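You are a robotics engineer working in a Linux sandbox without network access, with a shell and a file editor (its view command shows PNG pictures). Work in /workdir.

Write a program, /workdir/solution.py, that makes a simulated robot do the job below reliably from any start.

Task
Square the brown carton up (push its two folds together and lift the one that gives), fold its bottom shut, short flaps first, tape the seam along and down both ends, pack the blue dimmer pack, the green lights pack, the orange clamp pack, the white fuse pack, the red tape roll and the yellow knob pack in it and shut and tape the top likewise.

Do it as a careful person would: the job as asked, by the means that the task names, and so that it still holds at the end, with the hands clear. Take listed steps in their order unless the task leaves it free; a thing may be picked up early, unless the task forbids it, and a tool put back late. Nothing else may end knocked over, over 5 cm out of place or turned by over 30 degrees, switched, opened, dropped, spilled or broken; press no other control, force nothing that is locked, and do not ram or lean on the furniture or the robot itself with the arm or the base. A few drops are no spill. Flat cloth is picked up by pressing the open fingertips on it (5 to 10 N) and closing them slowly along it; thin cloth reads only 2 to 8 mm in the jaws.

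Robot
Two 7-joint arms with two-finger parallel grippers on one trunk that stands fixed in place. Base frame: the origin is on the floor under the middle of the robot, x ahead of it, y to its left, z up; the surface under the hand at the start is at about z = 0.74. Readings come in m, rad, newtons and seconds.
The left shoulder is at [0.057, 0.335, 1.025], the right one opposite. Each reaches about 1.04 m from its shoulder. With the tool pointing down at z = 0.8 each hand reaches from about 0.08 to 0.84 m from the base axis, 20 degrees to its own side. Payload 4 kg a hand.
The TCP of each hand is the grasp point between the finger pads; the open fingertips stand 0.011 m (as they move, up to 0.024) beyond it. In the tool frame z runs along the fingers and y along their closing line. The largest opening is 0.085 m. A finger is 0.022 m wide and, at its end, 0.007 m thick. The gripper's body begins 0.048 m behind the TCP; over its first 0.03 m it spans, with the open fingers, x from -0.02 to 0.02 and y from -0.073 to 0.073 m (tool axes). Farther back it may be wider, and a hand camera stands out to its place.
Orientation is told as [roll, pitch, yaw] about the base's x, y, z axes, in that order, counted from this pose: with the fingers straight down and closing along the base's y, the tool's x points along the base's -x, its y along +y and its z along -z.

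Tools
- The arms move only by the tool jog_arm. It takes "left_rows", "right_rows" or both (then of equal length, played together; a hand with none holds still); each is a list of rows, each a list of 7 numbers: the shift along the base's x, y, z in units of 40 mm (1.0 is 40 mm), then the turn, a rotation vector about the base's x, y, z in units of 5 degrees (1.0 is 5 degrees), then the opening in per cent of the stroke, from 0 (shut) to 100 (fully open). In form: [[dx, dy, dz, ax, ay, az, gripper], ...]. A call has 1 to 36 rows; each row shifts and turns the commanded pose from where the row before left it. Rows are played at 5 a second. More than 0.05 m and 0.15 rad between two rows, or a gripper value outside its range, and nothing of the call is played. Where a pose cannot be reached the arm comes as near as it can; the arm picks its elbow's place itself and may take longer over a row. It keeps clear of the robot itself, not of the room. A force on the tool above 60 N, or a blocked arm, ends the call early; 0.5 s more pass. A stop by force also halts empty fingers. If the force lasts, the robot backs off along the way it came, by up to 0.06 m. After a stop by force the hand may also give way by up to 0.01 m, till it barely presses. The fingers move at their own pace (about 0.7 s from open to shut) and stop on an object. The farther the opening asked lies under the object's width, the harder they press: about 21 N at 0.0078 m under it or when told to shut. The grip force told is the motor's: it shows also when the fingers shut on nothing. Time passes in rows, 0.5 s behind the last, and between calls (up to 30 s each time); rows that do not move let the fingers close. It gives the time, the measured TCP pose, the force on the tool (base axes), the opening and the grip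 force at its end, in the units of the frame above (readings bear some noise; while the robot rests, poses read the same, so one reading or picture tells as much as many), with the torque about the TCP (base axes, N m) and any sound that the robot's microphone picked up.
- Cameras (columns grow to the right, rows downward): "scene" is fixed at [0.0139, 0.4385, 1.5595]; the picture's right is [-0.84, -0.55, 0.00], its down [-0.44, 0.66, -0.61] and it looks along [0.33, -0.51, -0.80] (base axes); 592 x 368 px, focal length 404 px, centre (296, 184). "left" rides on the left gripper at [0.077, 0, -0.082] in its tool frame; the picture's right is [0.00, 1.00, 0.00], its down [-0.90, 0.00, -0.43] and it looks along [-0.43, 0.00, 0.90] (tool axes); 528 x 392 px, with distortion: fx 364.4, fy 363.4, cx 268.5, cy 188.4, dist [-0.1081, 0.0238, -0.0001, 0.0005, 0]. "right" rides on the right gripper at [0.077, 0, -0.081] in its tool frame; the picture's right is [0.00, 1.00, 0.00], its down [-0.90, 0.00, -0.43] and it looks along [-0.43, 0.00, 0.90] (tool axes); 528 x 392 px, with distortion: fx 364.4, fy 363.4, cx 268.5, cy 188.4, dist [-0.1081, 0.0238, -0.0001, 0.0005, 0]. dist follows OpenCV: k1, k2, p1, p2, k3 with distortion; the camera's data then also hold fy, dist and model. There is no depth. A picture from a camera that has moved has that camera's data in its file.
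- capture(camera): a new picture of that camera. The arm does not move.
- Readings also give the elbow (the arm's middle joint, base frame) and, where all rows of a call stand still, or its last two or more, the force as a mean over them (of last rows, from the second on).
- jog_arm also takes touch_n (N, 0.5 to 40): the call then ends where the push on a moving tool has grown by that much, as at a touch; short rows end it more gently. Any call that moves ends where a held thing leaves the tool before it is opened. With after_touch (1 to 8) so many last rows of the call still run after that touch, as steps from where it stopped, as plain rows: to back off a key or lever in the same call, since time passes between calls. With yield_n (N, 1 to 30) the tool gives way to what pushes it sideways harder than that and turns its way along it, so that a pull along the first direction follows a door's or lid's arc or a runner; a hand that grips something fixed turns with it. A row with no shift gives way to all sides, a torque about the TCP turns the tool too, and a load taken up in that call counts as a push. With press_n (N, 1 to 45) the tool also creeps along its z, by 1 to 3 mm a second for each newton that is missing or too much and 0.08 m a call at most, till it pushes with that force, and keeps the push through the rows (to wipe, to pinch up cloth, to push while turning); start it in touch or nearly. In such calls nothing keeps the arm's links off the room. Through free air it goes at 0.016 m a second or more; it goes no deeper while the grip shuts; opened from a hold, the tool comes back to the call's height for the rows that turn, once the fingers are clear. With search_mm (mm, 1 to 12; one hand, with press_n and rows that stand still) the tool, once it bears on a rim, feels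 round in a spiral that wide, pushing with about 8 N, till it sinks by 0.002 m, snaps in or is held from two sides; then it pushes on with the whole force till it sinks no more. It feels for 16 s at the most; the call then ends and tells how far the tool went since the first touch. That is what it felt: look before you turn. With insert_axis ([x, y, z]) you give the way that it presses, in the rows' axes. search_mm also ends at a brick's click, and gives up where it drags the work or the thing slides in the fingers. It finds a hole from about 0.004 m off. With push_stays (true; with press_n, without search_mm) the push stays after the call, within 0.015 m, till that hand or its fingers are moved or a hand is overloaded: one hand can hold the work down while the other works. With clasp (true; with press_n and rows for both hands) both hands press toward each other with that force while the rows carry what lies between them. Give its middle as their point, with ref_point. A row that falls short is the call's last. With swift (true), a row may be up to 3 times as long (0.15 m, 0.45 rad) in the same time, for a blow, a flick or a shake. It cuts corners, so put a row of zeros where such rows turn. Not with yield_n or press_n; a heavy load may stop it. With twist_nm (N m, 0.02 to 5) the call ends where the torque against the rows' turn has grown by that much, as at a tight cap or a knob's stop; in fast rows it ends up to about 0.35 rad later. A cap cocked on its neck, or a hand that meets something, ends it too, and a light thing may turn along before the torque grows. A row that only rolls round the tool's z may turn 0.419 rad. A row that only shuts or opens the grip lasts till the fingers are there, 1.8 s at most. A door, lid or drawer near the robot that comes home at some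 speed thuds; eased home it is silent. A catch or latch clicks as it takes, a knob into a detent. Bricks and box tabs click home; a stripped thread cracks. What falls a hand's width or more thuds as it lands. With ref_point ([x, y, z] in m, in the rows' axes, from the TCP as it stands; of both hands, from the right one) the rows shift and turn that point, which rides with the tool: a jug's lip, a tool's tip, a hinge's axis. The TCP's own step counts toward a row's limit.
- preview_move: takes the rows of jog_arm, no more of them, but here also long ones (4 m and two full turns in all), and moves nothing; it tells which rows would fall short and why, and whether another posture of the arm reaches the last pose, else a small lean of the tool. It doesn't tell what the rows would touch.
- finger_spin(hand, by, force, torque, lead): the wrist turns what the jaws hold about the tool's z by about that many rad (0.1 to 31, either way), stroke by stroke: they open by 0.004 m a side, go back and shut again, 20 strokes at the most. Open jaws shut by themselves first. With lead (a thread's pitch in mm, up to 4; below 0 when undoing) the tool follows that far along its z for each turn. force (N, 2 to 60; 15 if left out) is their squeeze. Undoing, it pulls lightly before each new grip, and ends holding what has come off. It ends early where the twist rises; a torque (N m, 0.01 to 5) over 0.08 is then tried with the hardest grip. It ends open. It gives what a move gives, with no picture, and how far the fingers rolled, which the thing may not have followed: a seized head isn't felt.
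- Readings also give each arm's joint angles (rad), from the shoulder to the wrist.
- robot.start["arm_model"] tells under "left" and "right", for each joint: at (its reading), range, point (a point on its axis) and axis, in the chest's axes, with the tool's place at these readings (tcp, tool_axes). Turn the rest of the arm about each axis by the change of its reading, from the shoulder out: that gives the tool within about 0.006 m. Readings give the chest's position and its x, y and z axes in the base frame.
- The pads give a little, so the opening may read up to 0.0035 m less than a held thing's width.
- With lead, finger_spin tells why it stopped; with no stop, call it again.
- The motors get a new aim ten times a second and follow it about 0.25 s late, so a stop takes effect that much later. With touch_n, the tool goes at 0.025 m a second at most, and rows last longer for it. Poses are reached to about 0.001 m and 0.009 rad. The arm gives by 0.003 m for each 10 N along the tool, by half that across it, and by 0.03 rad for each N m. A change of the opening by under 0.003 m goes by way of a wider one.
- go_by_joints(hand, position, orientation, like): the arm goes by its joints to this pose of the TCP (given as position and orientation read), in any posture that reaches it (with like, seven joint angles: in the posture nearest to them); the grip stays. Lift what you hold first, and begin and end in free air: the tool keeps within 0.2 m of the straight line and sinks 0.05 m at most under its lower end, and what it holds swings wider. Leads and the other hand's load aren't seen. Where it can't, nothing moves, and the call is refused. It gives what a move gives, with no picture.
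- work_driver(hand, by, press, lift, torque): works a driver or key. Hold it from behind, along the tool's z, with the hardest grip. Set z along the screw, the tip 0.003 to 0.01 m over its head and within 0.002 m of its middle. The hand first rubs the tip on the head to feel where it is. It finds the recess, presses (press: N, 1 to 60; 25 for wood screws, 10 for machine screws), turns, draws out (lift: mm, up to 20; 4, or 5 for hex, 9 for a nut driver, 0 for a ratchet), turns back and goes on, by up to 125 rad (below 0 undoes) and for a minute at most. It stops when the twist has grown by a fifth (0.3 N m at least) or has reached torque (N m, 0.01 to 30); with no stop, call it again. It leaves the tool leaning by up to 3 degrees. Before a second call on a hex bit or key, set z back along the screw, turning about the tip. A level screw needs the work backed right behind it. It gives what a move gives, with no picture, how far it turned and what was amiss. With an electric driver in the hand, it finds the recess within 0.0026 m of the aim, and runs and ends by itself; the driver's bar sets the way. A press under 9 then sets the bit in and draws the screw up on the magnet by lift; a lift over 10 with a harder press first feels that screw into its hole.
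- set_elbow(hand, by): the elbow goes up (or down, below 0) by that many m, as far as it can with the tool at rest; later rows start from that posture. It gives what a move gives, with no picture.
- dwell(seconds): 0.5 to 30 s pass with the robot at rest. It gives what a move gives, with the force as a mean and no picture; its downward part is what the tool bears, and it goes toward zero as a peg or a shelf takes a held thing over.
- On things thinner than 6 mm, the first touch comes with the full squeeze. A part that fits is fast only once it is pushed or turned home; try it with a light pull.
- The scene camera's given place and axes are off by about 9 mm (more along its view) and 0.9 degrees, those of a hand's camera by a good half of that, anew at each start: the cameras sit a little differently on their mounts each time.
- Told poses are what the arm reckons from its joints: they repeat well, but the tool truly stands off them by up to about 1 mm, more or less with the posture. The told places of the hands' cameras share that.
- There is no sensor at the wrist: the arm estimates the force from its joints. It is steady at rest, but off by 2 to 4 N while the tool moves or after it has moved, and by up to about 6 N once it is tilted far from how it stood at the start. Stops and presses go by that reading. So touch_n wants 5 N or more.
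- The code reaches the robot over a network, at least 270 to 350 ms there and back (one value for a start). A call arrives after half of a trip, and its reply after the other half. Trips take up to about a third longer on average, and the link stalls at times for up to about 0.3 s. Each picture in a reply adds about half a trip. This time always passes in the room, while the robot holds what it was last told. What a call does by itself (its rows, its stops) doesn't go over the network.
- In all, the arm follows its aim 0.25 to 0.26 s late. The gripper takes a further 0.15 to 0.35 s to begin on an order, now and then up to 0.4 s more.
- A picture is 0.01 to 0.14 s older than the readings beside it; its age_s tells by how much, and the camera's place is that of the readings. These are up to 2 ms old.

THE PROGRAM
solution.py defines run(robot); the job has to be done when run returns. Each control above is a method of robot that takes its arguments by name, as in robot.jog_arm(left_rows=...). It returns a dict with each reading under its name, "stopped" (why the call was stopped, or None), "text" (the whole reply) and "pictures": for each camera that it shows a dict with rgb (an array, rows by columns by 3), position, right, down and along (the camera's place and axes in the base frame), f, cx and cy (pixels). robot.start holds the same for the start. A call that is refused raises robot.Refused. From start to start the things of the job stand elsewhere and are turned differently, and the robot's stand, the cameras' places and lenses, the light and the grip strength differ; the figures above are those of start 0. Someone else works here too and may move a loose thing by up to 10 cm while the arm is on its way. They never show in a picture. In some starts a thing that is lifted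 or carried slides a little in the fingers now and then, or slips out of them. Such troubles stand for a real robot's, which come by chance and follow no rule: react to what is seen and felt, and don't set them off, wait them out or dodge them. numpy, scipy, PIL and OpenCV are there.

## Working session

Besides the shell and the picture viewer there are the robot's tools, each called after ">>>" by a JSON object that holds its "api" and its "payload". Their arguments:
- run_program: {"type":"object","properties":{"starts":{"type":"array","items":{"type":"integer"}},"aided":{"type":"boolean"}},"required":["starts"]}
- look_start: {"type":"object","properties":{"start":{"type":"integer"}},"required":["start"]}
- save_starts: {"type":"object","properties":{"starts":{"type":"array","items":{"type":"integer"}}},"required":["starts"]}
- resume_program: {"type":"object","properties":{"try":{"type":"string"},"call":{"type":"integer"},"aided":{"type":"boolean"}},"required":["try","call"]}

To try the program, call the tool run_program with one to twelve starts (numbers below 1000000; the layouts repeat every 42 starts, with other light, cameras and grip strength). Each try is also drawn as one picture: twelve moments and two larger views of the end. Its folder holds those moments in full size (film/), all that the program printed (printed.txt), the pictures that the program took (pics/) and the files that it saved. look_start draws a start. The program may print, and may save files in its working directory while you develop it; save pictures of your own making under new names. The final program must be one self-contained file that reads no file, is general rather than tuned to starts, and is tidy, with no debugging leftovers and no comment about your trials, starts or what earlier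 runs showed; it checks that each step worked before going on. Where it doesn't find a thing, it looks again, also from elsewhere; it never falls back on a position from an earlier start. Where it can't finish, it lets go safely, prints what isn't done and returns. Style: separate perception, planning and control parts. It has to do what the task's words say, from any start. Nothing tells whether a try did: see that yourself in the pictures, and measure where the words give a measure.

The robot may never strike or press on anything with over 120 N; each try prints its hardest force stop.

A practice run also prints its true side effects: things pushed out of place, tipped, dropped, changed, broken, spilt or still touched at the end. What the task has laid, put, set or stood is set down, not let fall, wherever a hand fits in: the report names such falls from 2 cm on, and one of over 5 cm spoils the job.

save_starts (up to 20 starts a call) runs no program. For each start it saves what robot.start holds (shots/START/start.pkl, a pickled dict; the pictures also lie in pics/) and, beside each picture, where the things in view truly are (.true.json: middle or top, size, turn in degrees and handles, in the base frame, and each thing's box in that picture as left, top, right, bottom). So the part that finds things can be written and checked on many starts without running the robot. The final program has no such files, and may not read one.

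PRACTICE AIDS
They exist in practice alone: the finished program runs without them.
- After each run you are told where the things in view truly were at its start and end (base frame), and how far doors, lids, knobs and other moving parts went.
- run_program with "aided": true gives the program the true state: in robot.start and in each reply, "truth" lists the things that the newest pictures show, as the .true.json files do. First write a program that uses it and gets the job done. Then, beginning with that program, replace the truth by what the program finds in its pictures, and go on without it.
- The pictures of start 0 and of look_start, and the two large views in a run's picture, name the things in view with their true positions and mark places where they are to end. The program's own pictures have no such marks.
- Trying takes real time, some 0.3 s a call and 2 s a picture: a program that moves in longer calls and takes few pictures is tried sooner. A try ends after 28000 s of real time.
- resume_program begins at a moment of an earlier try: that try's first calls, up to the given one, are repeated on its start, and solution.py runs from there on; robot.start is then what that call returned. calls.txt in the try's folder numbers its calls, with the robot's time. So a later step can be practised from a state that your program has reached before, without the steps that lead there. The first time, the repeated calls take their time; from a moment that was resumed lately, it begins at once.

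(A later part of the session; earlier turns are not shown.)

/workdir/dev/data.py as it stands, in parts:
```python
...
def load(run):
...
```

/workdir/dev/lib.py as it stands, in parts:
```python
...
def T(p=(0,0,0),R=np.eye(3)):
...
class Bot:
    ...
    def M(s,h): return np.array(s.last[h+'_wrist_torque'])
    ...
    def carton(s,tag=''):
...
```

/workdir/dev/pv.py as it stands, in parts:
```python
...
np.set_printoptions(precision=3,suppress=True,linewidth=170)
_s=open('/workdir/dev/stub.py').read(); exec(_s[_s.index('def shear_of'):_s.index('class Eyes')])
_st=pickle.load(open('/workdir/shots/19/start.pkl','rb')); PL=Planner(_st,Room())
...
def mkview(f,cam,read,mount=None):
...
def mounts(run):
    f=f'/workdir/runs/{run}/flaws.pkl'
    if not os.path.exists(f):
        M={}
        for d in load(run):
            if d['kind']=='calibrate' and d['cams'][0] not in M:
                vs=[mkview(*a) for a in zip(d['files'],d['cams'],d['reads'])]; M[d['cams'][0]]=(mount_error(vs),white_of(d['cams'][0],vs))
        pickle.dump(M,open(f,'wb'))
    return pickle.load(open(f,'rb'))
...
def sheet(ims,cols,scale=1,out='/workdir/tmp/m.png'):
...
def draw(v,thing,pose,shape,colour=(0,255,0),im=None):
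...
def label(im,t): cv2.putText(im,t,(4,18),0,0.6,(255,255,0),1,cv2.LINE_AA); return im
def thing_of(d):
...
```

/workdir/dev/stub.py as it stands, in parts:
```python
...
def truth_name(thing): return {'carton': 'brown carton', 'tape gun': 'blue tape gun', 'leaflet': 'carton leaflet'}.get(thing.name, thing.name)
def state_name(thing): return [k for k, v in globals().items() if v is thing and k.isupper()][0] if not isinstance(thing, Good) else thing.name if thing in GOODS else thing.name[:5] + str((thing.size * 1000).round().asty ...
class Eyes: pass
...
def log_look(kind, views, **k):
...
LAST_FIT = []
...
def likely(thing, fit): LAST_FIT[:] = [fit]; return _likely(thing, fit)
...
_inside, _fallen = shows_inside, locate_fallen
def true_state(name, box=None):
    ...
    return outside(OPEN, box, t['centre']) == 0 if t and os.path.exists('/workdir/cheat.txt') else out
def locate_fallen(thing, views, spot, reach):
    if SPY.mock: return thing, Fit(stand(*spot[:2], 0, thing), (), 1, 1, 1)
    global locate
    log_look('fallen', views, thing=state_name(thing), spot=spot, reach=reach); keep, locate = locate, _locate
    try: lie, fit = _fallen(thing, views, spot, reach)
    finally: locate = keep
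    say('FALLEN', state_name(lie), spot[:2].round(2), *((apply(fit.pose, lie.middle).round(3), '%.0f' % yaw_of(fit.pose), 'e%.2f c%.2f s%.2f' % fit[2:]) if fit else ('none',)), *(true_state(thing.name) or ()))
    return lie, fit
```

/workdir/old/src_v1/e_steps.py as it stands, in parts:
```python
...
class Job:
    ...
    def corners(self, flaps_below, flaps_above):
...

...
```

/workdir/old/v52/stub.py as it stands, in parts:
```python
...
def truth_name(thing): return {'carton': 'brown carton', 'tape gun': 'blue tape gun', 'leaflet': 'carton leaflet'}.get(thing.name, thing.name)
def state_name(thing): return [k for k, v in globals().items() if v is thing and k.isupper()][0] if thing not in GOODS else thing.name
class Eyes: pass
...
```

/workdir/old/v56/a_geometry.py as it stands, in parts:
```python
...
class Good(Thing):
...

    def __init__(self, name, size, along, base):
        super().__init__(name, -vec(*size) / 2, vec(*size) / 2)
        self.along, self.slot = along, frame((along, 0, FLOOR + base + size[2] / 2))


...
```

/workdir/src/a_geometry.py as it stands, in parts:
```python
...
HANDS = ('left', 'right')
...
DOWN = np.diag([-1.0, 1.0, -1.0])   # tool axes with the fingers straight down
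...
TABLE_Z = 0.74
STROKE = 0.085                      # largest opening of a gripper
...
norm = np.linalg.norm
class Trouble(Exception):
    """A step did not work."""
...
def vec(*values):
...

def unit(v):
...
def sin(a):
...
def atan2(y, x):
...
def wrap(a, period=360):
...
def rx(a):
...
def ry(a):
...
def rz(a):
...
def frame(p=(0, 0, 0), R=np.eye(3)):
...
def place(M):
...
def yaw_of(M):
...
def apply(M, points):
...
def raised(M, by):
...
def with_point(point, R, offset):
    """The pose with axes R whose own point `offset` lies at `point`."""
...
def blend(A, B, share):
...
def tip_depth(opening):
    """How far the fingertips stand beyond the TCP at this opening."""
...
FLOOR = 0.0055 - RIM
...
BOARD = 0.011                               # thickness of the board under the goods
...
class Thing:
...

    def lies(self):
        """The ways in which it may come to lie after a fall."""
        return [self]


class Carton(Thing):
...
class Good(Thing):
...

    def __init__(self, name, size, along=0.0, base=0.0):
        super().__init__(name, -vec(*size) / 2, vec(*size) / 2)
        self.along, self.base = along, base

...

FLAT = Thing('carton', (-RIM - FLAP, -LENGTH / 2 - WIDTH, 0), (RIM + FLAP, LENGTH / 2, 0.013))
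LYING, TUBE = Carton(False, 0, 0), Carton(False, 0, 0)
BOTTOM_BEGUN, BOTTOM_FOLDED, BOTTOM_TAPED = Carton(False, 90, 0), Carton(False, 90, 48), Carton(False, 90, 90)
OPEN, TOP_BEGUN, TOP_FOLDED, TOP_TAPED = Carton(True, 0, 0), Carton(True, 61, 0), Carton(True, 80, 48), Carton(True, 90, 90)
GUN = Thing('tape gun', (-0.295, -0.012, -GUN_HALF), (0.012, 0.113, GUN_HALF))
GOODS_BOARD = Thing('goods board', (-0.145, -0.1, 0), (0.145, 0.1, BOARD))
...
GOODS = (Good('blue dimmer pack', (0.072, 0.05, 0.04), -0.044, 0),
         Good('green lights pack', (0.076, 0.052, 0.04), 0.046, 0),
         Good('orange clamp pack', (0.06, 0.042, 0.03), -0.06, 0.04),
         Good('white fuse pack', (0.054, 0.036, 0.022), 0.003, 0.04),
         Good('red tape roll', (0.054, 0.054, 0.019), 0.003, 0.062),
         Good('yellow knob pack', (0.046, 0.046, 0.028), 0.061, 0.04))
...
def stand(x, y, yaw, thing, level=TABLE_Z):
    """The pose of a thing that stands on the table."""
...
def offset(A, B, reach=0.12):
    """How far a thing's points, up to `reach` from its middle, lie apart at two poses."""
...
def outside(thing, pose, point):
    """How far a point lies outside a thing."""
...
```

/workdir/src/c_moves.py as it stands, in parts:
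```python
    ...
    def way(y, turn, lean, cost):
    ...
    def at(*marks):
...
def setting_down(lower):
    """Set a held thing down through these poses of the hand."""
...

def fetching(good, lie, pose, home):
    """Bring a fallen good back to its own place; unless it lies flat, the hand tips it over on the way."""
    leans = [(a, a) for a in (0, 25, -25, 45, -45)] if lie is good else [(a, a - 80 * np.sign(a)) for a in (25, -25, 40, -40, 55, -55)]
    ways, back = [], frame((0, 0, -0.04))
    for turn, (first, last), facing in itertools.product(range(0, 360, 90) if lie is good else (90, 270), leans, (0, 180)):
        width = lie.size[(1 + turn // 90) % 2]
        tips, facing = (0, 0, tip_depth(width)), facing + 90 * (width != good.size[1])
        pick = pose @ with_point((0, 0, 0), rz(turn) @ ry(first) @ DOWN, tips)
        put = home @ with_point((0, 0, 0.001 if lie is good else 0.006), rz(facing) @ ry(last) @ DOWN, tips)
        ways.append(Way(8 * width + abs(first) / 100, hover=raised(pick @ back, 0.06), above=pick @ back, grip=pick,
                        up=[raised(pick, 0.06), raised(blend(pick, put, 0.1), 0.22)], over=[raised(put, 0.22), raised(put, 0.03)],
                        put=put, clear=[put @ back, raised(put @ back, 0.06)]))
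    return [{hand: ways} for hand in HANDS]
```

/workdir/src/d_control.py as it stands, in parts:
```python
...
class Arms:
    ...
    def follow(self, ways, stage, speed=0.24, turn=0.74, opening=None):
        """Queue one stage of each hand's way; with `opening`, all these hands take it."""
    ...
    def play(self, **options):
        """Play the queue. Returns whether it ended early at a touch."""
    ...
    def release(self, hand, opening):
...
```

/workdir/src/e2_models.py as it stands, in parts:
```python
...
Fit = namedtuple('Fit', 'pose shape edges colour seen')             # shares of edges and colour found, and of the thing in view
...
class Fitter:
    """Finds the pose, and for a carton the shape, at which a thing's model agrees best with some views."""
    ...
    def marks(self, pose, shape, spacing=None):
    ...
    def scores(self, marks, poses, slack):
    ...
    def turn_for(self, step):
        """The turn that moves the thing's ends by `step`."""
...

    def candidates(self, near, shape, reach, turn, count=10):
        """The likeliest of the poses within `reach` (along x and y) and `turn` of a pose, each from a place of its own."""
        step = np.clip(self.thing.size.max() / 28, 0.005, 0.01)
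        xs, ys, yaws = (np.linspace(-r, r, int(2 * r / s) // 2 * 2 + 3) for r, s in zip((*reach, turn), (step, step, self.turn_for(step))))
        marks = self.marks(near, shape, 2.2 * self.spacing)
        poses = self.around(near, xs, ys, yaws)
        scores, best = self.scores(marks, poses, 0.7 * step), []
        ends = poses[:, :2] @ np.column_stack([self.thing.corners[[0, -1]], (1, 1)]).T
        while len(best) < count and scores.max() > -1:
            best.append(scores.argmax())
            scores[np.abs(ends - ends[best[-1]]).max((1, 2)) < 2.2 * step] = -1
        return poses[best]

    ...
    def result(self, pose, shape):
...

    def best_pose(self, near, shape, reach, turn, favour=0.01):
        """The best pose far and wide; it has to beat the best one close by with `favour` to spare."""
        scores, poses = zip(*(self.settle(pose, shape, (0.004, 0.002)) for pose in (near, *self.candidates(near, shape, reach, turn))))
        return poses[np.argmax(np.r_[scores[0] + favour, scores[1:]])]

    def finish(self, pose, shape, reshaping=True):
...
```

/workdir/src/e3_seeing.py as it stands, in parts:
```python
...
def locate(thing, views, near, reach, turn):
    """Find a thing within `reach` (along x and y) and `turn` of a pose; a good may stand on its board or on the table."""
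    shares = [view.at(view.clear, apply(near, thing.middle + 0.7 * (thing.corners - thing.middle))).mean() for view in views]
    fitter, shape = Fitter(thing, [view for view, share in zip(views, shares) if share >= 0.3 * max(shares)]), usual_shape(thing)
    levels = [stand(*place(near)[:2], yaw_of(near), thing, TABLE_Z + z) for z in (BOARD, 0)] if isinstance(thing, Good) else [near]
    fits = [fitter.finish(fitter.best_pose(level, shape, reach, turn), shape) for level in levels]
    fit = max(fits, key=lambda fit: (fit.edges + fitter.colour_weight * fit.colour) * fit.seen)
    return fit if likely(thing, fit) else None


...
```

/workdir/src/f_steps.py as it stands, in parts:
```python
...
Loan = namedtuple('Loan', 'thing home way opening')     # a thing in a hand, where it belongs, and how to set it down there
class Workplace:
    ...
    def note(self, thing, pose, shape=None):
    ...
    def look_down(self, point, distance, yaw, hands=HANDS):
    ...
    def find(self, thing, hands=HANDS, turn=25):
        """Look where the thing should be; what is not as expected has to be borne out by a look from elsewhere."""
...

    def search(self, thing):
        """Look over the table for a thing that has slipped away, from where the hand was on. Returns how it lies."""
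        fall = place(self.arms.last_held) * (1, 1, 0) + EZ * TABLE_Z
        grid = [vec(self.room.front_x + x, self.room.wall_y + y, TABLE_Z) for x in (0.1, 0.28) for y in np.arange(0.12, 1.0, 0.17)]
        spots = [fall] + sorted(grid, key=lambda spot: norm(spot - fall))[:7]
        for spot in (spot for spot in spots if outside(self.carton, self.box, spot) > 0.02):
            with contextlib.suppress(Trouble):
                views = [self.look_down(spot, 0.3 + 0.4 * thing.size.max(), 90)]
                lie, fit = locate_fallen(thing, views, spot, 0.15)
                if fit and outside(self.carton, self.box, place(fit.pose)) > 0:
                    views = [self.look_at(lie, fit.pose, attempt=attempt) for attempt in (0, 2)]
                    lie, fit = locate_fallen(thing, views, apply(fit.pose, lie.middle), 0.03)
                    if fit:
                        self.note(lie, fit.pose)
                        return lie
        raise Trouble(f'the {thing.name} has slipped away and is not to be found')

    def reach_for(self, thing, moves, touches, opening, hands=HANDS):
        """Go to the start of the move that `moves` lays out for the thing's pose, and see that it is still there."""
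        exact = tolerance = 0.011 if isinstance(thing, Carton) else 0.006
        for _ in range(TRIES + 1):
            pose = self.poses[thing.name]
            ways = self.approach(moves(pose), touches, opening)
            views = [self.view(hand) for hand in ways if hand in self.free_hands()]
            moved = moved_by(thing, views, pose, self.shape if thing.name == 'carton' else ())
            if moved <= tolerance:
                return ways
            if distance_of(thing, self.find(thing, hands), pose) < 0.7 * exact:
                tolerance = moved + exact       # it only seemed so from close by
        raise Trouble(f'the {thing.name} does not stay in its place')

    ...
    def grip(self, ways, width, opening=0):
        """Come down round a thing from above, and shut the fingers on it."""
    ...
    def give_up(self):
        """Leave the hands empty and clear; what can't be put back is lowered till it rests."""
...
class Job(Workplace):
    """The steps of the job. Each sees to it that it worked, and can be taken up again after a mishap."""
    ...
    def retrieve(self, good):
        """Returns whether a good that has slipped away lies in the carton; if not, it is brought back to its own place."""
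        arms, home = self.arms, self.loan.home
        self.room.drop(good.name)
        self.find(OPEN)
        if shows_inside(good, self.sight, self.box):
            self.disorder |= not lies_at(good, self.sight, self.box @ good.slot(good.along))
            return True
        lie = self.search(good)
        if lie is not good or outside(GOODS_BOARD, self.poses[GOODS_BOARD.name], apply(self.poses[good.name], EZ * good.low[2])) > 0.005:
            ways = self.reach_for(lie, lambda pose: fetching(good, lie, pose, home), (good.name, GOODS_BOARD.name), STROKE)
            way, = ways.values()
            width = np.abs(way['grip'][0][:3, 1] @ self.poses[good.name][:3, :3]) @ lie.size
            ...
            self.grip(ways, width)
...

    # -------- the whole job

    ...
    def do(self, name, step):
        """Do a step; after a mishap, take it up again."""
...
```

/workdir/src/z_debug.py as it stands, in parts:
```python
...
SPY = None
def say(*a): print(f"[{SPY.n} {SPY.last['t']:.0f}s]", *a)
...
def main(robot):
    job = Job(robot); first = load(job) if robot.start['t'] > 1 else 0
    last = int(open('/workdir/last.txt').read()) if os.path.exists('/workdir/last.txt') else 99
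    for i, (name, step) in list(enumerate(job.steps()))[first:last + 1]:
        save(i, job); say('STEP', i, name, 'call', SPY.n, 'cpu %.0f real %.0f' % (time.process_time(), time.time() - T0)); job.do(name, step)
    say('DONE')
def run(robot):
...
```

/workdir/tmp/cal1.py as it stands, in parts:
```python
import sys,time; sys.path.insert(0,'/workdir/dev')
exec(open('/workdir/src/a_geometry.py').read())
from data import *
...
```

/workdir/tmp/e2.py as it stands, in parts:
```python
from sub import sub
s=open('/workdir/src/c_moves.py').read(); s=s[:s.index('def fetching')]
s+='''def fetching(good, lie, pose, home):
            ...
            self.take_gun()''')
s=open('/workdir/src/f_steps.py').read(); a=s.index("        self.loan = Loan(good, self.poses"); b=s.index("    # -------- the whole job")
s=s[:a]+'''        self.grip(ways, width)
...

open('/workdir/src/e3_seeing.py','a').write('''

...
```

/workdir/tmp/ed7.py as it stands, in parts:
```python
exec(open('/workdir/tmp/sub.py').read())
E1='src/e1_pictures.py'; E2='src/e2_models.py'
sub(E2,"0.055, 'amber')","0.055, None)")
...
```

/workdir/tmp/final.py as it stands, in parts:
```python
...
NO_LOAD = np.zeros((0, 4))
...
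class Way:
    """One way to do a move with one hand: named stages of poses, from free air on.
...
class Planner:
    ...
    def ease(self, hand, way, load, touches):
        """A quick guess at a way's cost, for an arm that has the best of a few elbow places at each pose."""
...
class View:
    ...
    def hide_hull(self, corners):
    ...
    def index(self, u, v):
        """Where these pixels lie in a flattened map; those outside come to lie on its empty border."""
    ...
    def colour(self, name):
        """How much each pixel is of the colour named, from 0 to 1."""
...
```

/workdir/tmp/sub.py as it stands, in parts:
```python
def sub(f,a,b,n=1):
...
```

```bash
cd /workdir && cat > tmp/e4.py <<'EOF'
from sub import sub
sub('A','''
    def lies(self):
        """The ways in which it may come to lie after a fall."""
        return [self]
''','')
s=open('/workdir/src/a_geometry.py').read(); a=s.index('\n    def lies(self)'); b=s.index('\n\nFLAT = Thing'); open('/workdir/src/a_geometry.py','w').write(s[:a]+s[b:])
sub('A','size, along=0.0, base=0.0):','size, along, base):')
s=open('/workdir/src/c_moves.py').read(); s=s[:s.index('def fetching')]
s+='''def fetching(good, pose, home):
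    """Bring a fallen good back to its own place; the hand turns it flat on the way."""
    ways, back = [], frame((0, 0, -0.04))
    for turn, angle, facing in itertools.product(range(0, 360, 90), range(-180, 180, 15), (0, 180)):
        width, lean = good.size[(1 + turn // 90) % 2], wrap(angle, 180)
        tips, tilt = (0, 0, tip_depth(width)), max(0, abs(lean) - 45)       # by `tilt` it settles when it is let go
        pick = pose @ with_point((0, 0, 0), rz(turn) @ ry(angle) @ DOWN, tips)
        put = home @ with_point((0, 0, 0.001 + 0.03 * sin(tilt)), rz(turn + facing) @ ry(np.clip(lean, -45, 45)) @ DOWN, tips)
        if pick[2, 2] < -0.55 and abs(pick[2, 1]) < 0.6 and tilt < 20:
            ways.append(Way(8 * width + 2 * abs(pick[2, 1]) + pick[2, 2] + 1 + abs(lean) / 100,
                            hover=raised(pick @ back, 0.06), above=pick @ back, grip=pick,
                            up=[raised(pick, 0.06), raised(blend(pick, put, 0.1), 0.22)], over=[raised(put, 0.22), raised(put, 0.03)],
                            put=put, clear=[put @ back, raised(put @ back, 0.06)]))
    return ways
'''
open('/workdir/src/c_moves.py','w').write(s)
sub('src/e2_models.py','''    def candidates(self''','''    def tumble(self, pose):
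        """The same for a thing that may lie at any height and tilt."""
        steps = np.random.default_rng(0).normal(0, 1, (1000, 6)) * np.linspace(0, 1, 1000)[:, None] ** 0.5
        for step in np.geomspace(0.008, 0.0006, 14):
            poses = np.tile(pose, (len(steps), 1, 1))
            poses[:, :3, :3] = Rotation.from_rotvec(steps[:, 3:] * np.radians(self.turn_for(step))).as_matrix() @ pose[:3, :3]
            poses[:, :3, 3] += steps[:, :3] * step
            sunk = np.maximum(0, TABLE_Z - (poses[:, 2, :3] @ self.thing.corners.T).min(1) - poses[:, 2, 3] - 0.003)
            pose = poses[(self.scores(self.marks(pose, ()), poses, 0.4 * step) - 20 * sunk).argmax()]
            steps = np.roll(steps, 1, 1)
        return pose

    def candidates(self''')
s=open('/workdir/src/e3_seeing.py').read(); s=s[:s.index('def locate_fallen')]
s+='''def locate_fallen(thing, views, spot, reach):
    """Find a thing whose middle is within `reach` of a spot. The gun has to lie on its usual side, a good may lie anyhow."""
    fitter, fits = Fitter(thing, views), []
    lies = [(np.eye(3), 0)] if thing is GUN else [(np.eye(3), 0), (np.eye(3), BOARD), (rx(90), BOARD / 2), (ry(90), BOARD / 2)]
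    for R, level in lies[:2 if 'roll' in thing.name else None]:
        start = with_point((*spot[:2], TABLE_Z + level + np.abs(R[2]) @ thing.size / 2), R, thing.middle)
        fits.append(fitter.finish(fitter.best_pose(start, (), (reach, reach), 180 if thing is GUN else 90), ()))
    tumbled = [fitter.result(fitter.tumble(fit.pose), ()) for fit in fits if thing is not GUN]
    _, fit = max([(fitter.worth(fit) + 0.06, fit) for fit in fits] + [(fitter.worth(fit), fit) for fit in tumbled], key=lambda pair: pair[0])
    return fit if likely(thing, fit) else None


def shows_inside(good, view, box):
    return False
'''
open('/workdir/src/e3_seeing.py','w').write(s)
sub('src/e3_seeing.py','''    levels = [stand(*place(near)[:2], yaw_of(near), thing, TABLE_Z + z) for z in (BOARD, 0)] if isinstance(thing, Good) else [near]
    fits = [fitter.finish(fitter.best_pose(level, shape, reach, turn), shape) for level in levels]
    fit = max(fits, key=lambda fit: (fit.edges + fitter.colour_weight * fit.colour) * fit.seen)
''','''    flat = isinstance(thing, Good) and near[2, 2] > 0.9999
    levels = [stand(*place(near)[:2], yaw_of(near), thing, TABLE_Z + z) for z in (BOARD, 0)] if flat else [near]
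    fit = max((fitter.finish(fitter.best_pose(level, shape, reach, turn), shape) for level in levels), key=fitter.worth)
''')
sub('src/e2_models.py','''    def best_pose(self''','''    def worth(self, fit):
        return (fit.edges + self.colour_weight * fit.colour) * fit.seen

    def best_pose(self''')
s=open('/workdir/src/f_steps.py').read(); a=s.index("    def search(self, thing)"); b=s.index("    def reach_for")
s=s[:a]+'''    def search(self, thing):
        """Look over the table for a thing that has slipped away, from where the hand was on."""
        def look(point, distance, yaw):
            view = self.look_down(point, distance + 0.5 * thing.size.max(), yaw)
            view.hide_hull(apply(self.box, self.carton.corners))
            return view

        fall = vec(*place(self.arms.last_held)[:2], TABLE_Z)
        grid = [vec(self.room.front_x + x, self.room.wall_y + y, TABLE_Z) for x in (0.1, 0.28) for y in np.arange(0.12, 1.0, 0.17)]
        spots = [fall] + sorted(grid, key=lambda spot: norm(spot - fall))[:7]
        for spot in (spot for spot in spots if outside(self.carton, self.box, spot) > 0.02):
            with contextlib.suppress(Trouble):
                fit = locate_fallen(thing, [look(spot, 0.3, 90)], spot, 0.15)
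                if fit:
                    spot = apply(fit.pose, thing.middle)
                    away = unit((spot - place(self.box)) * (1, 1, 0))
                    views = [look(spot + rz(a) @ away * 0.07, 0.22, atan2(away[1], away[0]) + a) for a in (60, -60)]
                    fit = locate_fallen(thing, views, spot, 0.03)
                if fit:
                    self.note(thing, fit.pose)
                    return fit.pose
        raise Trouble(f'the {thing.name} has slipped away and is not to be found')

'''+s[b:]
a=s.index("        lie = self.search(good)"); b=s.index("    # -------- the whole job")
s=s[:a]+'''        pose = self.search(good)
        if pose[2, 2] < 0.9999 or offset(pose, home, 0) > 0.02:
            self.fetch(good, home)
        return False

    def fetch(self, good, home):
        def moves(pose):
            ways = fetching(good, pose, home)
            return [{hand: sorted(ways, key=lambda way: self.planner.ease(hand, way, NO_LOAD, touches))[:10]} for hand in HANDS]

        arms, touches = self.arms, (good.name, GOODS_BOARD.name)
        ways = self.reach_for(good, moves, touches, STROKE)
        (hand, way), = ways.items()
        width = np.abs(way['grip'][0][:3, 1] @ self.poses[good.name][:3, :3]) @ good.size
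        arms.opening[hand] = min(STROKE, width + 0.024)
        self.loan = Loan(good, home, setting_down(way['put']), arms.opening[hand])
        self.grip(ways, width)
        arms.follow(ways, 'up').follow(ways, 'over').follow(ways, 'put', 0.04)
        arms.release(hand, self.loan.opening)
        arms.follow(ways, 'clear').play()
        self.note(good, home)
        self.find(good)

'''+s[b:]
open('/workdir/src/f_steps.py','w').write(s)
s=open('/workdir/dev/stub.py').read(); s=s[:s.index('def locate_fallen')]
s+='''def locate_fallen(thing, views, spot, reach):
    if SPY.mock: return Fit(stand(*spot[:2], 0, thing), (), 1, 1, 1)
    log_look('fallen', views, thing=state_name(thing), spot=spot, reach=reach, box=JOB[0].box, carton=state_name(JOB[0].carton)); out = _fallen(thing, views, spot, reach); fit = LAST_FIT[0]
    say('FALLEN' if out else 'no fallen', state_name(thing)[:6], spot[:2].round(2), apply(fit.pose, thing.middle).round(3), '%.0f' % yaw_of(fit.pose), 'tilt %.0f' % np.degrees(np.arccos(fit.pose[2, 2])), 'e%.2f c%.2f s%.2f' % fit[2:], *(true_state(thing.name) or ()))
    return out
JOB = []
'''
open('/workdir/dev/stub.py','w').write(s)
sub('T'," if not isinstance(thing, Good) else thing.name if thing in GOODS else thing.name[:5] + str((thing.size * 1000).round().astype(int))"," if thing not in GOODS else thing.name")
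sub('Z',"job = Job(robot); first","job = Job(robot); JOB.append(job); first")
sub('Z',"""; job.do(name, step)
""","""
        try: job.do(name, step)
        except Trouble as e:
            if not os.path.exists('/workdir/cheat.txt'): raise
            say('SKIPPED', e); job.give_up(); job.loan = None
""")
EOF
cd tmp && python3 e4.py && cd .. && ./mk.sh dev/drop.py && cat dev/data.py | head -30 && cat > tmp/f1.py <<'EOF'
import sys; sys.path.insert(0,'/workdir/dev')
from pv import *
import pv
def vw(d):
    base=d['run'] if os.path.exists(f"/workdir/runs/{d['run']}/flaws.pkl") else None
    if base is None:
        ck=sorted(glob.glob(f"/workdir/runs/{d['run']}/ck_*.pkl"))[0]; M=pickle.load(open(ck,'rb'))['flaws']
    else: M=mounts(base)
    vs=[mkview(f,c,r,M[c]) for f,c,r in zip(d['files'],d['cams'],d['reads'])]
    if 'box' in d:
        for v in vs: v.hide_hull(apply(d['box'],globals()[d['carton']].corners))
    return vs
if __name__=='__main__':
    ims=[]
    for run in sys.argv[1:]:
      for d in load(run):
        if d['kind']!='fallen': continue
        th=thing_of(d); vs=vw(d); t=time.time(); pv.likely=lambda *a:True; fit=pv.locate_fallen(th,vs,d['spot'],d['reach']); T=d['truth'].get(truth_name(th),{})
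        print(run,d['n'],th.name[:6],len(vs),'%.1fs'%(time.time()-t),apply(fit.pose,th.middle),'%.0f'%yaw_of(fit.pose),'tilt %.0f'%np.degrees(np.arccos(fit.pose[2,2])),'e%.2f c%.2f s%.2f'%fit[2:],T.get('centre'),T.get('yaw'),T.get('tilt'),d['n']-T.get('at',0))
        ims+=[label(draw(v,th,fit.pose,()),f"{d['n']} {th.name}") for v in vs]
    sheet(ims[:12],3,0.75)
EOF
python3 tmp/f1.py 057_start58
```

```text
"""logged looks with their pictures"""
import sys,json,cv2,numpy as np
sys.path.insert(0,'/workdir/dev')
from looks import looks
from pics import files
def picture(f):
    d=json.load(open(f[:-4]+'.json')); d['rgb']=cv2.imread(f)[...,::-1].copy(); d['file']=f; return d
def load(run):
    caps,F=files(run); m=dict(zip(caps,F)); out=[]
    for d in looks(run):
        try: d['files']=[m[n] for n,c in d['views']]
        except KeyError: continue
        d['cams']=[c for n,c in d['views']]; d['run']=run; out.append(d)
    return outTraceback (most recent call last):
  File "/workdir/tmp/f1.py", line 21, in <module>
    sheet(ims[:12],3,0.75)
    ~~~~~^^^^^^^^^^^^^^^^^
  File "/workdir/dev/pv.py", line 30, in sheet
    H=max(i.shape[0] for i in ims);W=max(i.shape[1] for i in ims)
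ValueError: max() iterable argument is empty
```

```bash
cd /workdir && cat dev/pics.py dev/looks.py; head -3 runs/057_start58/calls.txt; grep -c capture runs/057_start58/calls.txt; ls runs/057_start58/pics | head -8;  ls runs/057_start58/pics | tail -4; ls runs/057_start58/pics | wc -l
```

```text
"""map look records to picture files"""
import glob,os,sys
sys.path.insert(0,'/workdir/dev'); from looks import looks
def files(run):
    """call number -> picture file, by order"""
    calls=[l.split() for l in open(f'/workdir/runs/{run}/calls.txt') if l[0].isdigit()]
    caps=[int(c[0]) for c in calls if c[-1]=='capture']
    F=[f for f in sorted(glob.glob(f'/workdir/runs/{run}/pics/*.png'),key=lambda f:int(os.path.basename(f).split('_')[0])) if not os.path.basename(f).startswith('000')]
    return caps,F
if __name__=='__main__':
    caps,F=files(sys.argv[1]); print(len(caps),len(F)); m=dict(zip(caps,F))
    for d in looks(sys.argv[1]): print(d['n'],d['kind'],d.get('thing'),[os.path.basename(m.get(n,'?')) for n,c in d['views']],d['views'])
import pickle
def looks(run):
    f=open(f'/workdir/runs/{run}/looks.pkl','rb'); L=[]
    while True:
        try: L.append(pickle.load(f))
        except EOFError: return L
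1 1.8 s jog_arm
2 2.2 s capture
3 2.7 s capture
102
221_left.json
221_left.png
223_left.json
223_left.png
232_left.json
232_left.png
234_left.json
234_left.png
335_left.json
335_left.png
338_left.json
338_left.png
92
```

```bash
cd /workdir && sed -i 's/    return caps,F/    return caps[len(caps)-len(F):],F/' dev/pics.py && python3 tmp/f1.py 057_start58
```

```text
057_start58 199 blue d 1 1.6s [0.49  0.143 0.771] 94 tilt 0 e0.56 c0.96 s1.00 [0.49, 0.143, 0.771] -86.0 0 0
057_start58 203 blue d 2 1.7s [0.49  0.143 0.771] -86 tilt 0 e0.53 c0.95 s1.00 [0.49, 0.143, 0.771] -86.0 0 0
057_start58 226 green  1 1.7s [ 0.476 -0.051  0.76 ] 58 tilt 0 e0.31 c0.86 s1.00 [0.473, -0.046, 0.769] -123.0 24 0
057_start58 230 green  2 2.0s [ 0.473 -0.048  0.767] 56 tilt 26 e0.50 c0.69 s1.00 [0.473, -0.046, 0.769] -123.0 24 0
057_start58 251 green  1 1.8s [ 0.477 -0.052  0.76 ] 59 tilt 0 e0.30 c0.87 s1.00 [0.473, -0.046, 0.769] -123.0 24 0
057_start58 255 green  2 1.9s [ 0.473 -0.048  0.767] 56 tilt 26 e0.49 c0.69 s1.00 [0.473, -0.046, 0.769] -123.0 24 0
057_start58 276 green  1 1.8s [ 0.477 -0.051  0.76 ] 58 tilt 0 e0.31 c0.86 s1.00 [0.473, -0.046, 0.769] -123.0 24 0
057_start58 280 green  2 2.1s [ 0.473 -0.048  0.767] 56 tilt 26 e0.50 c0.69 s1.00 [0.473, -0.046, 0.769] -123.0 24 0
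```

View /workdir/tmp/m.png

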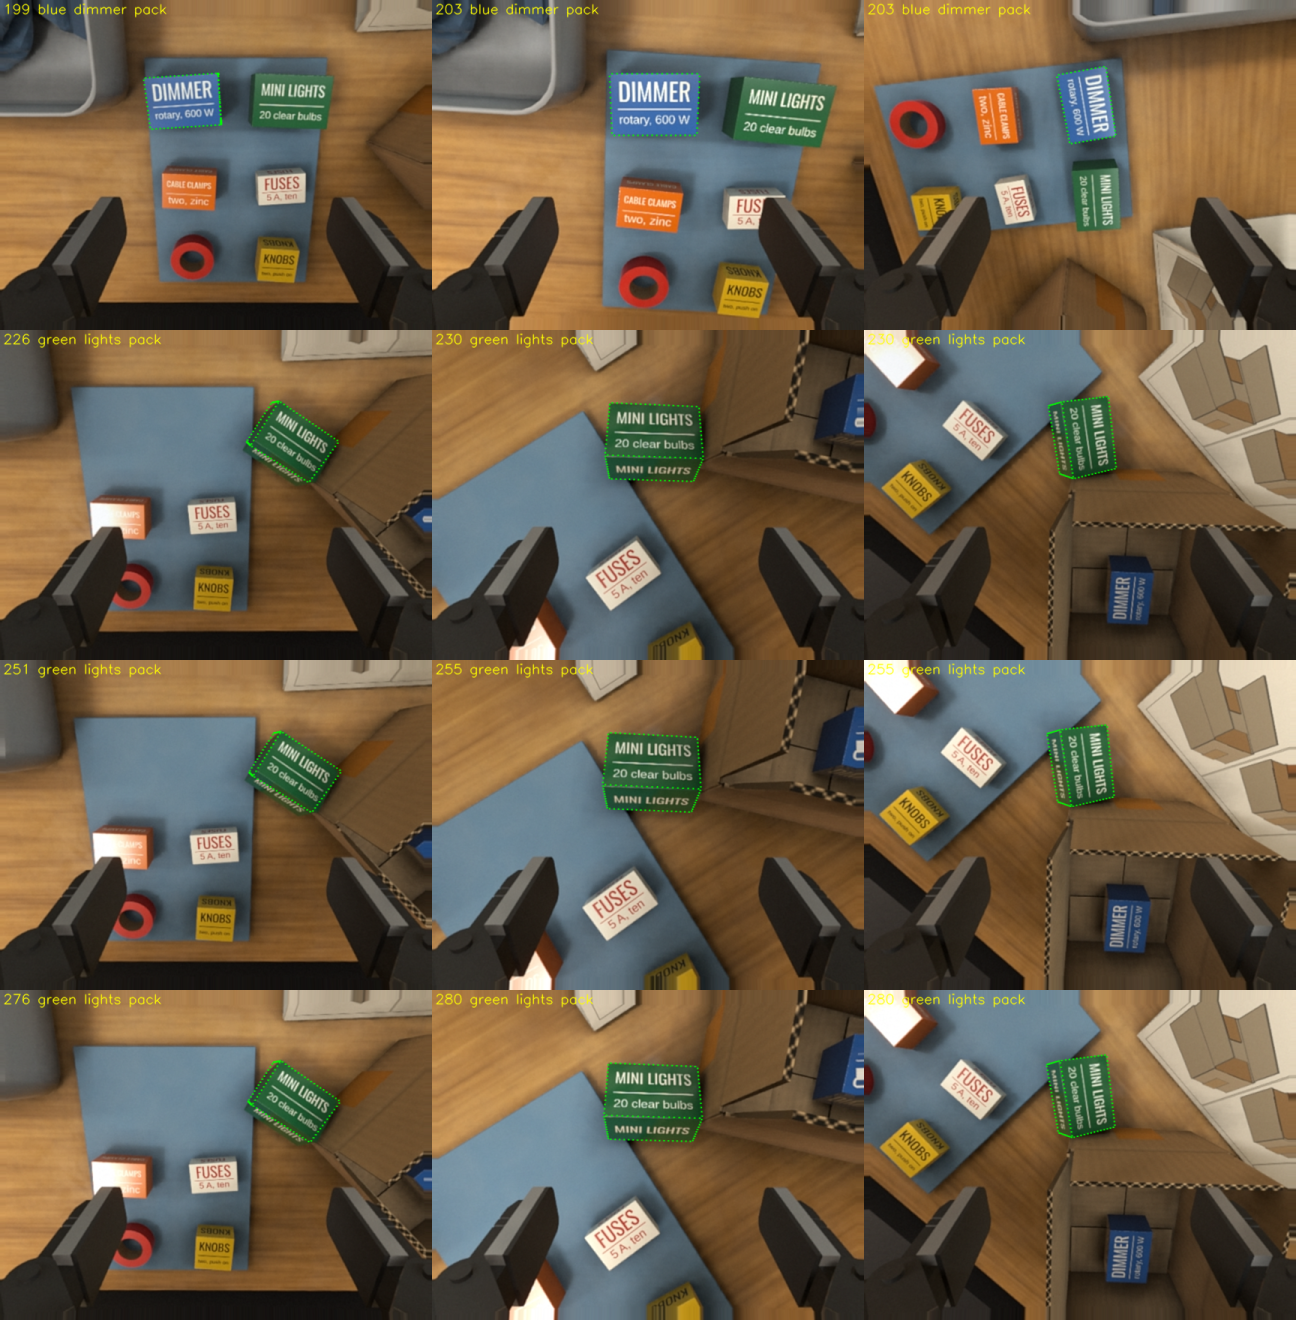

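>>> {"api": "resume_program", "payload": {"try": "054_start58", "call": 187, "aided": true}}

```text
start 58: the program ran to its end; ended at 911 s after 118 calls; force stops 0; side effects: ct fuses was dropped, not set down; ct knobs was dropped, not set down; ct clamps was dropped, not set down; ct lights was dropped, not set down; green lights pack was let fall 18 cm into its place; orange clamp pack was let fall 19 cm into its place; picture: runs/058_start58/film.png
truly, at the start (base frame, m): brown carton middle [0.389, -0.167, 0.742], turned -79.0 degrees; blue dimmer pack middle [0.49, 0.142, 0.771], turned -88.0 degrees; brown carton inside top [0.345, -0.175, 0.813], turned -79.0 degrees; green lights pack middle [0.49, 0.036, 0.771], turned -92.0 degrees; orange clamp pack middle [0.39, 0.142, 0.766], turned -93.0 degrees; white fuse pack middle [0.39, 0.036, 0.762], turned -86.0 degrees; red tape roll middle [0.292, 0.142, 0.76], turned -90.0 degrees; yellow knob pack middle [0.292, 0.036, 0.765], turned -94.0 degrees; carton leaflet middle [0.666, -0.246, 0.873], turned -88.0 degrees; brown carton back top flap middle [0.501, -0.287, 0.751], turned to 0.0 degrees (shut 90.0, open 0.0); brown carton back wall middle [0.416, -0.304, 0.751], turned to 178.0 degrees (shut 90.0, open 0.0); goods board middle [0.39, 0.09, 0.745], turned -90.0 degrees; brown carton front top flap middle [0.474, -0.15, 0.742], turned to 0.0 degrees (shut 90.0, open 0.0); brown carton left top flap middle [0.464, -0.121, 0.748], turned to 0.0 degrees (shut 90.0, open 0.0); blue t-shirt middle [0.653, 0.333, 0.788], its own corners (two of the hem, then the upper outer ends) [[0.644, 0.427, 0.748], [0.672, 0.323, 0.746], [0.523, 0.413, 0.756], [0.712, 0.402, 0.745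]], the middle of its top edge [0.62, 0.222, 0.748], 12% lying open; grey laundry basket middle [0.63, 0.325, 0.785], turned 180.0 degrees
truly, at the end (base frame, m): brown carton middle [0.368, -0.141, 0.792], turned 45.0 degrees; blue dimmer pack middle [0.388, -0.227, 0.767], turned -138.0 degrees; brown carton inside top [0.419, -0.192, 0.748], turned 45.0 degrees; green lights pack middle [0.453, -0.179, 0.767], turned -144.0 degrees; orange clamp pack middle [0.379, -0.154, 0.766], turned 45.0 degrees; white fuse pack middle [0.412, -0.148, 0.798], turned 5.0 degrees; red tape roll middle [0.422, -0.192, 0.796], turned -50.0 degrees; yellow knob pack middle [0.439, -0.111, 0.77], turned 153.0 degrees; brown carton front top flap middle [0.366, -0.138, 0.879], turned to -6.2 degrees (shut 90.0, open 0.0); brown carton right top flap middle [0.492, -0.119, 0.875], turned to 0.2 degrees (shut 90.0, open 0.0); brown carton left top flap middle [0.348, -0.263, 0.875], turned to -1.4 degrees (shut 90.0, open 0.0); brown carton back top flap middle [0.473, -0.242, 0.879], turned to -3.1 degrees (shut 90.0, open 0.0); brown carton right wall middle [0.492, -0.119, 0.792], turned to 88.7 degrees (shut 90.0, open 0.0); brown carton left wall middle [0.348, -0.263, 0.792], turned to 88.7 degrees (shut 90.0, open 0.0); brown carton back wall middle [0.472, -0.24, 0.792], turned to 91.3 degrees (shut 90.0, open 0.0); brown carton front bottom flap middle [0.394, -0.166, 0.742], turned to 90.0 degrees (shut 90.0, open 0.0)
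truly, parts that move: brown carton back top flap turns from 90 (shut) to 0 (open) degrees: 0 at the start, -3.1 to 0 on the way, -3.1 at the end; brown carton back wall turns from 90 (shut) to 0 (open) degrees: 178 at the start, 91.3 to 178 on the way, 91.3 at the end; brown carton front top flap turns from 90 (shut) to 0 (open) degrees: 0 at the start, -6.2 to 0 on the way, -6.2 at the end; brown carton left top flap turns from 90 (shut) to 0 (open) degrees: 0 at the start, -1.4 to 0 on the way, -1.4 at the end; brown carton right top flap turns from 90 (shut) to 0 (open) degrees: 0.2 at the start, 0.2 to 0.2 on the way, 0.2 at the end; brown carton left wall turns from 90 (shut) to 0 (open) degrees: 88.7 at the start, 88.7 to 88.7 on the way, 88.7 at the end; brown carton right wall turns from 90 (shut) to 0 (open) degrees: 88.7 at the start, 88.7 to 88.7 on the way, 88.7 at the end; brown carton right bottom flap turns from 90 (shut) to 0 (open) degrees: 90 at the start, 89.7 to 90 on the way, 89.7 at the end
```

```bash
cd /workdir; cat > dd.sh <<'EOF'
#!/bin/bash
d=$(ls -d /workdir/runs/* | tail -1); echo $d
grep -vE "^\s+\[[0-9]+\] TEXT \['(heard|stopped)|gripped|\] put L|\]  L F|TROUBLE.*check_hold|lost its hold|find OPEN|STEP" $d/out.txt | cut -c1-${W:-170}
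EOF
chmod +x dd.sh; ./dd.sh
```

```text
/workdir/runs/058_start58
/workdir/runs/054_start58/ck_8.pkl 618.3
[194 633s] DROPPED blue dimmer pack ['main', 'do', 'pack', 'take', 'play'] [0.47 0.06 0.97] tool z [-0.1  0.2 -1. ] []
[197 637s] INSIDE blue dimmer pack False true [0.289 0.269 0.022] yaw 124 tilt 167 age 0
[199 642s] FALLEN blue d [0.47 0.06] [0.434 0.202 0.765] -58 tilt 11 e0.61 c0.93 s1.00 true [0.434 0.2   0.769] yaw 124 tilt 167 age 0
[203 650s] FALLEN blue d [0.43 0.2 ] [0.434 0.2   0.769] -57 tilt 12 e0.57 c0.87 s1.00 true [0.434 0.2   0.769] yaw 124 tilt 167 age 0
[203 650s]   plan retrieve fetch 4.8s cost 100.0 []
[213 680s] find blue dimmer p l [0.491 0.141] -88 off 1 e0.63 c0.94 s1.00 err [ 0.7 -1.   0.  -0.5] 
[224 709s] packed blue dimmer pack [ 0.  1. -0.] 0 180
[231 728s] DROPPED green lights pack ['main', 'do', 'pack', 'take', 'play'] [ 0.45 -0.16  0.97] tool z [ 0.2  0.2 -1. ] ['thud']
  [232] TEXT ['left hand out of reach, approached as far as the arm can: row 6 (row 6: joint 6 at its end (1 is at the shoulder); short by 0.014 m and 0.0 rad)']
[234 737s] INSIDE green lights pack False true [ 0.038 -0.008  0.02 ] yaw -148 tilt 0 age 0
[234 737s] packed green lights pack [-8. -8. -0.] -13 0
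[241 757s] DROPPED orange clamp pack ['main', 'do', 'pack', 'take', 'play'] [ 0.38 -0.16  0.97] tool z [-0.3 -0.1 -0.9] ['thud', 'thud']
[244 763s] INSIDE orange clamp pack False true [-0.002  0.058  0.019] yaw 45 tilt 90 age 0
[244 763s] NOT PACKED orange clamp pack [ 58.  58. -36.] 0 90
[251 782s] DROPPED white fuse pack ['main', 'do', 'pack', 'take', 'play'] [ 0.42 -0.18  0.97] tool z [ 0.2  0.1 -1. ] ['thud', 'thud']
[254 787s] INSIDE white fuse pack False true [0.025 0.02  0.051] yaw 24 tilt 1 age 0
[254 787s] packed white fuse pack [22. 20. -0.] -21 1
[261 806s] DROPPED red tape roll ['main', 'do', 'pack', 'take', 'play'] [ 0.37 -0.07  0.97] tool z [ 0.1  0.2 -1. ] ['thud', 'thud']
[264 812s] INSIDE red tape roll False true [0.056 0.158 0.002] yaw -94 tilt 0 age 0
[266 818s] FALLEN red ta [ 0.37 -0.07] [ 0.349 -0.044  0.75 ] 59 tilt 0 e0.50 c0.98 s1.00 true [ 0.348 -0.043  0.749] yaw -94 tilt 0 age 0
[270 828s] FALLEN red ta [ 0.35 -0.04] [ 0.349 -0.044  0.75 ] 9 tilt 0 e0.57 c0.91 s1.00 true [ 0.348 -0.043  0.749] yaw -94 tilt 0 age 0
[280 851s] find red tape roll l [0.293 0.141] 71 off 1 e0.61 c0.99 s1.00 err [ 0.1 -0.4  0.5  0. ] 
  [288] TEXT ["stopped in row 16 (left hand): the force on the tool changed by as much as was asked; the commanded pose now lies on the row's line, as far along as t"]
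[291 877s] packed red tape roll [ -1.  -2. -11.] 79 32
[293 881s] moved yellow knob p 8 e0.54 c0.98 s1.00 true [-2.5  6.3  0.  -2.6]
[295 886s] find yellow knob p l [0.294 0.029] -2 off 8 e0.60 c0.99 s1.00 err [-0.1 -0.1  0.   0.2] 
[302 904s] DROPPED yellow knob pack ['main', 'do', 'pack', 'take', 'play'] [ 0.45 -0.14  0.97] tool z [ 0.2  0.3 -0.9] ['thud', 'thud']
  [303] TEXT ['left hand out of reach, approached as far as the arm can: row 6 (row 6: joint 6 at its end (1 is at the shoulder); short by 0.019 m and 0.0 rad)']
[305 911s] INSIDE yellow knob pack False true [0.072 0.045 0.023] yaw 153 tilt 90 age 0
[305 911s] packed yellow knob pack [ 11.  45. -31.] -72 90
[305 911s] DONE
```

```bash
cd /workdir && cat > tmp/f2.py <<'EOF'
import sys; sys.path.insert(0,'/workdir/tmp')
from f1 import *
ims=[]
for run in sys.argv[1:]:
  for d in load(run):
    if d['kind']!='inside': continue
    th=thing_of(d); v,=vw(d); c=v.colour(th.name.split()[0])
    ims+=[label(v.rgb.copy(),th.name),np.uint8(np.dstack([c]*3)*255)]
sheet(ims[:12],4,0.6)
EOF
python3 tmp/f2.py 058_start58
```

```text
(no output)
```

View /workdir/tmp/m.png

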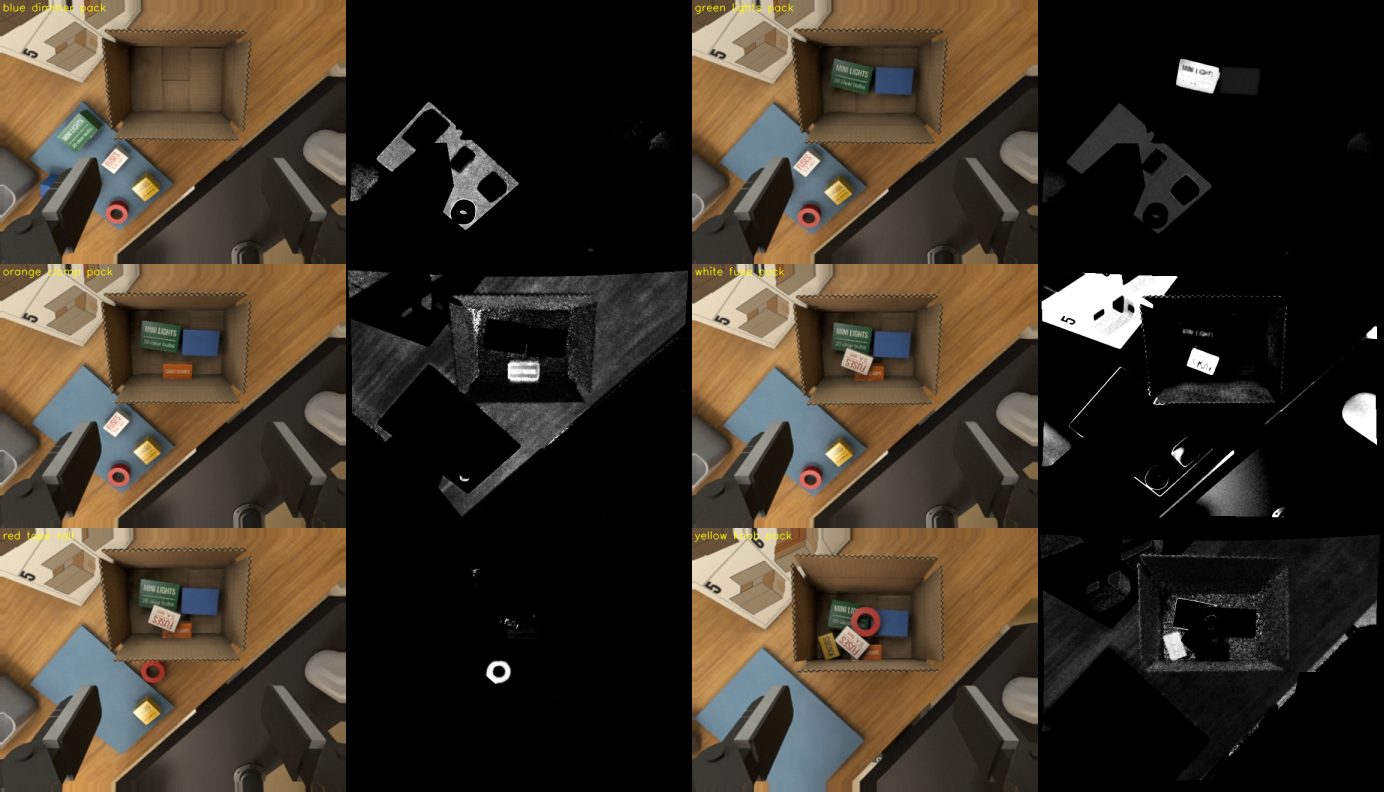

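```bash
cd /workdir && cat > tmp/f3.py <<'EOF'
import sys; sys.path.insert(0,'/workdir/tmp')
from f1 import *
def stat(good,view,box):
    x,y=np.meshgrid(np.arange(-0.093,0.094,0.003),np.arange(-0.063,0.064,0.003))
    pts=apply(box,np.dstack([x,y,0*x+FLOOR+0.04]))
    return ndimage.uniform_filter(view.at(view.colour(good.name.split()[0]),pts),5).max()
R={g.name:([],[]) for g in GOODS}
for run in sorted(os.listdir('runs')):
  if run<'048' or not os.path.exists(f'runs/{run}/flaws.pkl'): continue
  for d in load(run):
    if d['kind']!='packed': continue
    th=thing_of(d); v,=vw(d); i=GOODS.index(th)
    R[th.name][0].append(stat(th,v,d['near']))
    if i<5: R[GOODS[i+1].name][1].append(stat(GOODS[i+1],v,d['near']))
for k,(p,n) in R.items(): print(k,len(p),'\n  pos',np.sort(p)[:12].round(2),'\n  neg',np.sort(n)[-12:].round(2))
EOF
python3 tmp/f3.py
```

```text
blue dimmer pack 11 
  pos [0.93 0.94 0.94 0.94 0.94 0.95 0.96 0.96 0.96 0.97 0.98] 
  neg []
green lights pack 11 
  pos [0.86 0.87 0.9  0.91 0.92 0.93 0.93 0.93 0.94 0.97 0.98] 
  neg [0.12 0.13 0.13 0.13 0.13 0.13 0.13 0.14 0.14 0.14 0.14]
orange clamp pack 11 
  pos [0.7  0.73 0.76 0.77 0.81 0.81 0.82 0.82 0.83 0.83 0.85] 
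  neg [0.71 0.73 0.78 0.78 0.8  0.84 0.86 0.86 0.87 0.88 0.9 ]
white fuse pack 11 
  pos [0.99 1.   1.   1.   1.   1.   1.   1.   1.   1.   1.  ] 
  neg [0.02 0.04 0.04 0.04 0.05 0.05 0.05 0.06 0.07 0.14 0.2 ]
red tape roll 11 
  pos [0.97 0.97 0.97 0.98 0.99 0.99 0.99 0.99 0.99 0.99 1.  ] 
  neg [0.38 0.4  0.41 0.42 0.43 0.47 0.53 0.53 0.53 0.6  0.62]
yellow knob pack 11 
  pos [0.96 0.96 0.96 0.96 0.98 0.98 0.98 0.98 0.98 0.98 0.99] 
  neg [0.22 0.24 0.25 0.27 0.27 0.28 0.31 0.36 0.37 0.42 0.46]
```

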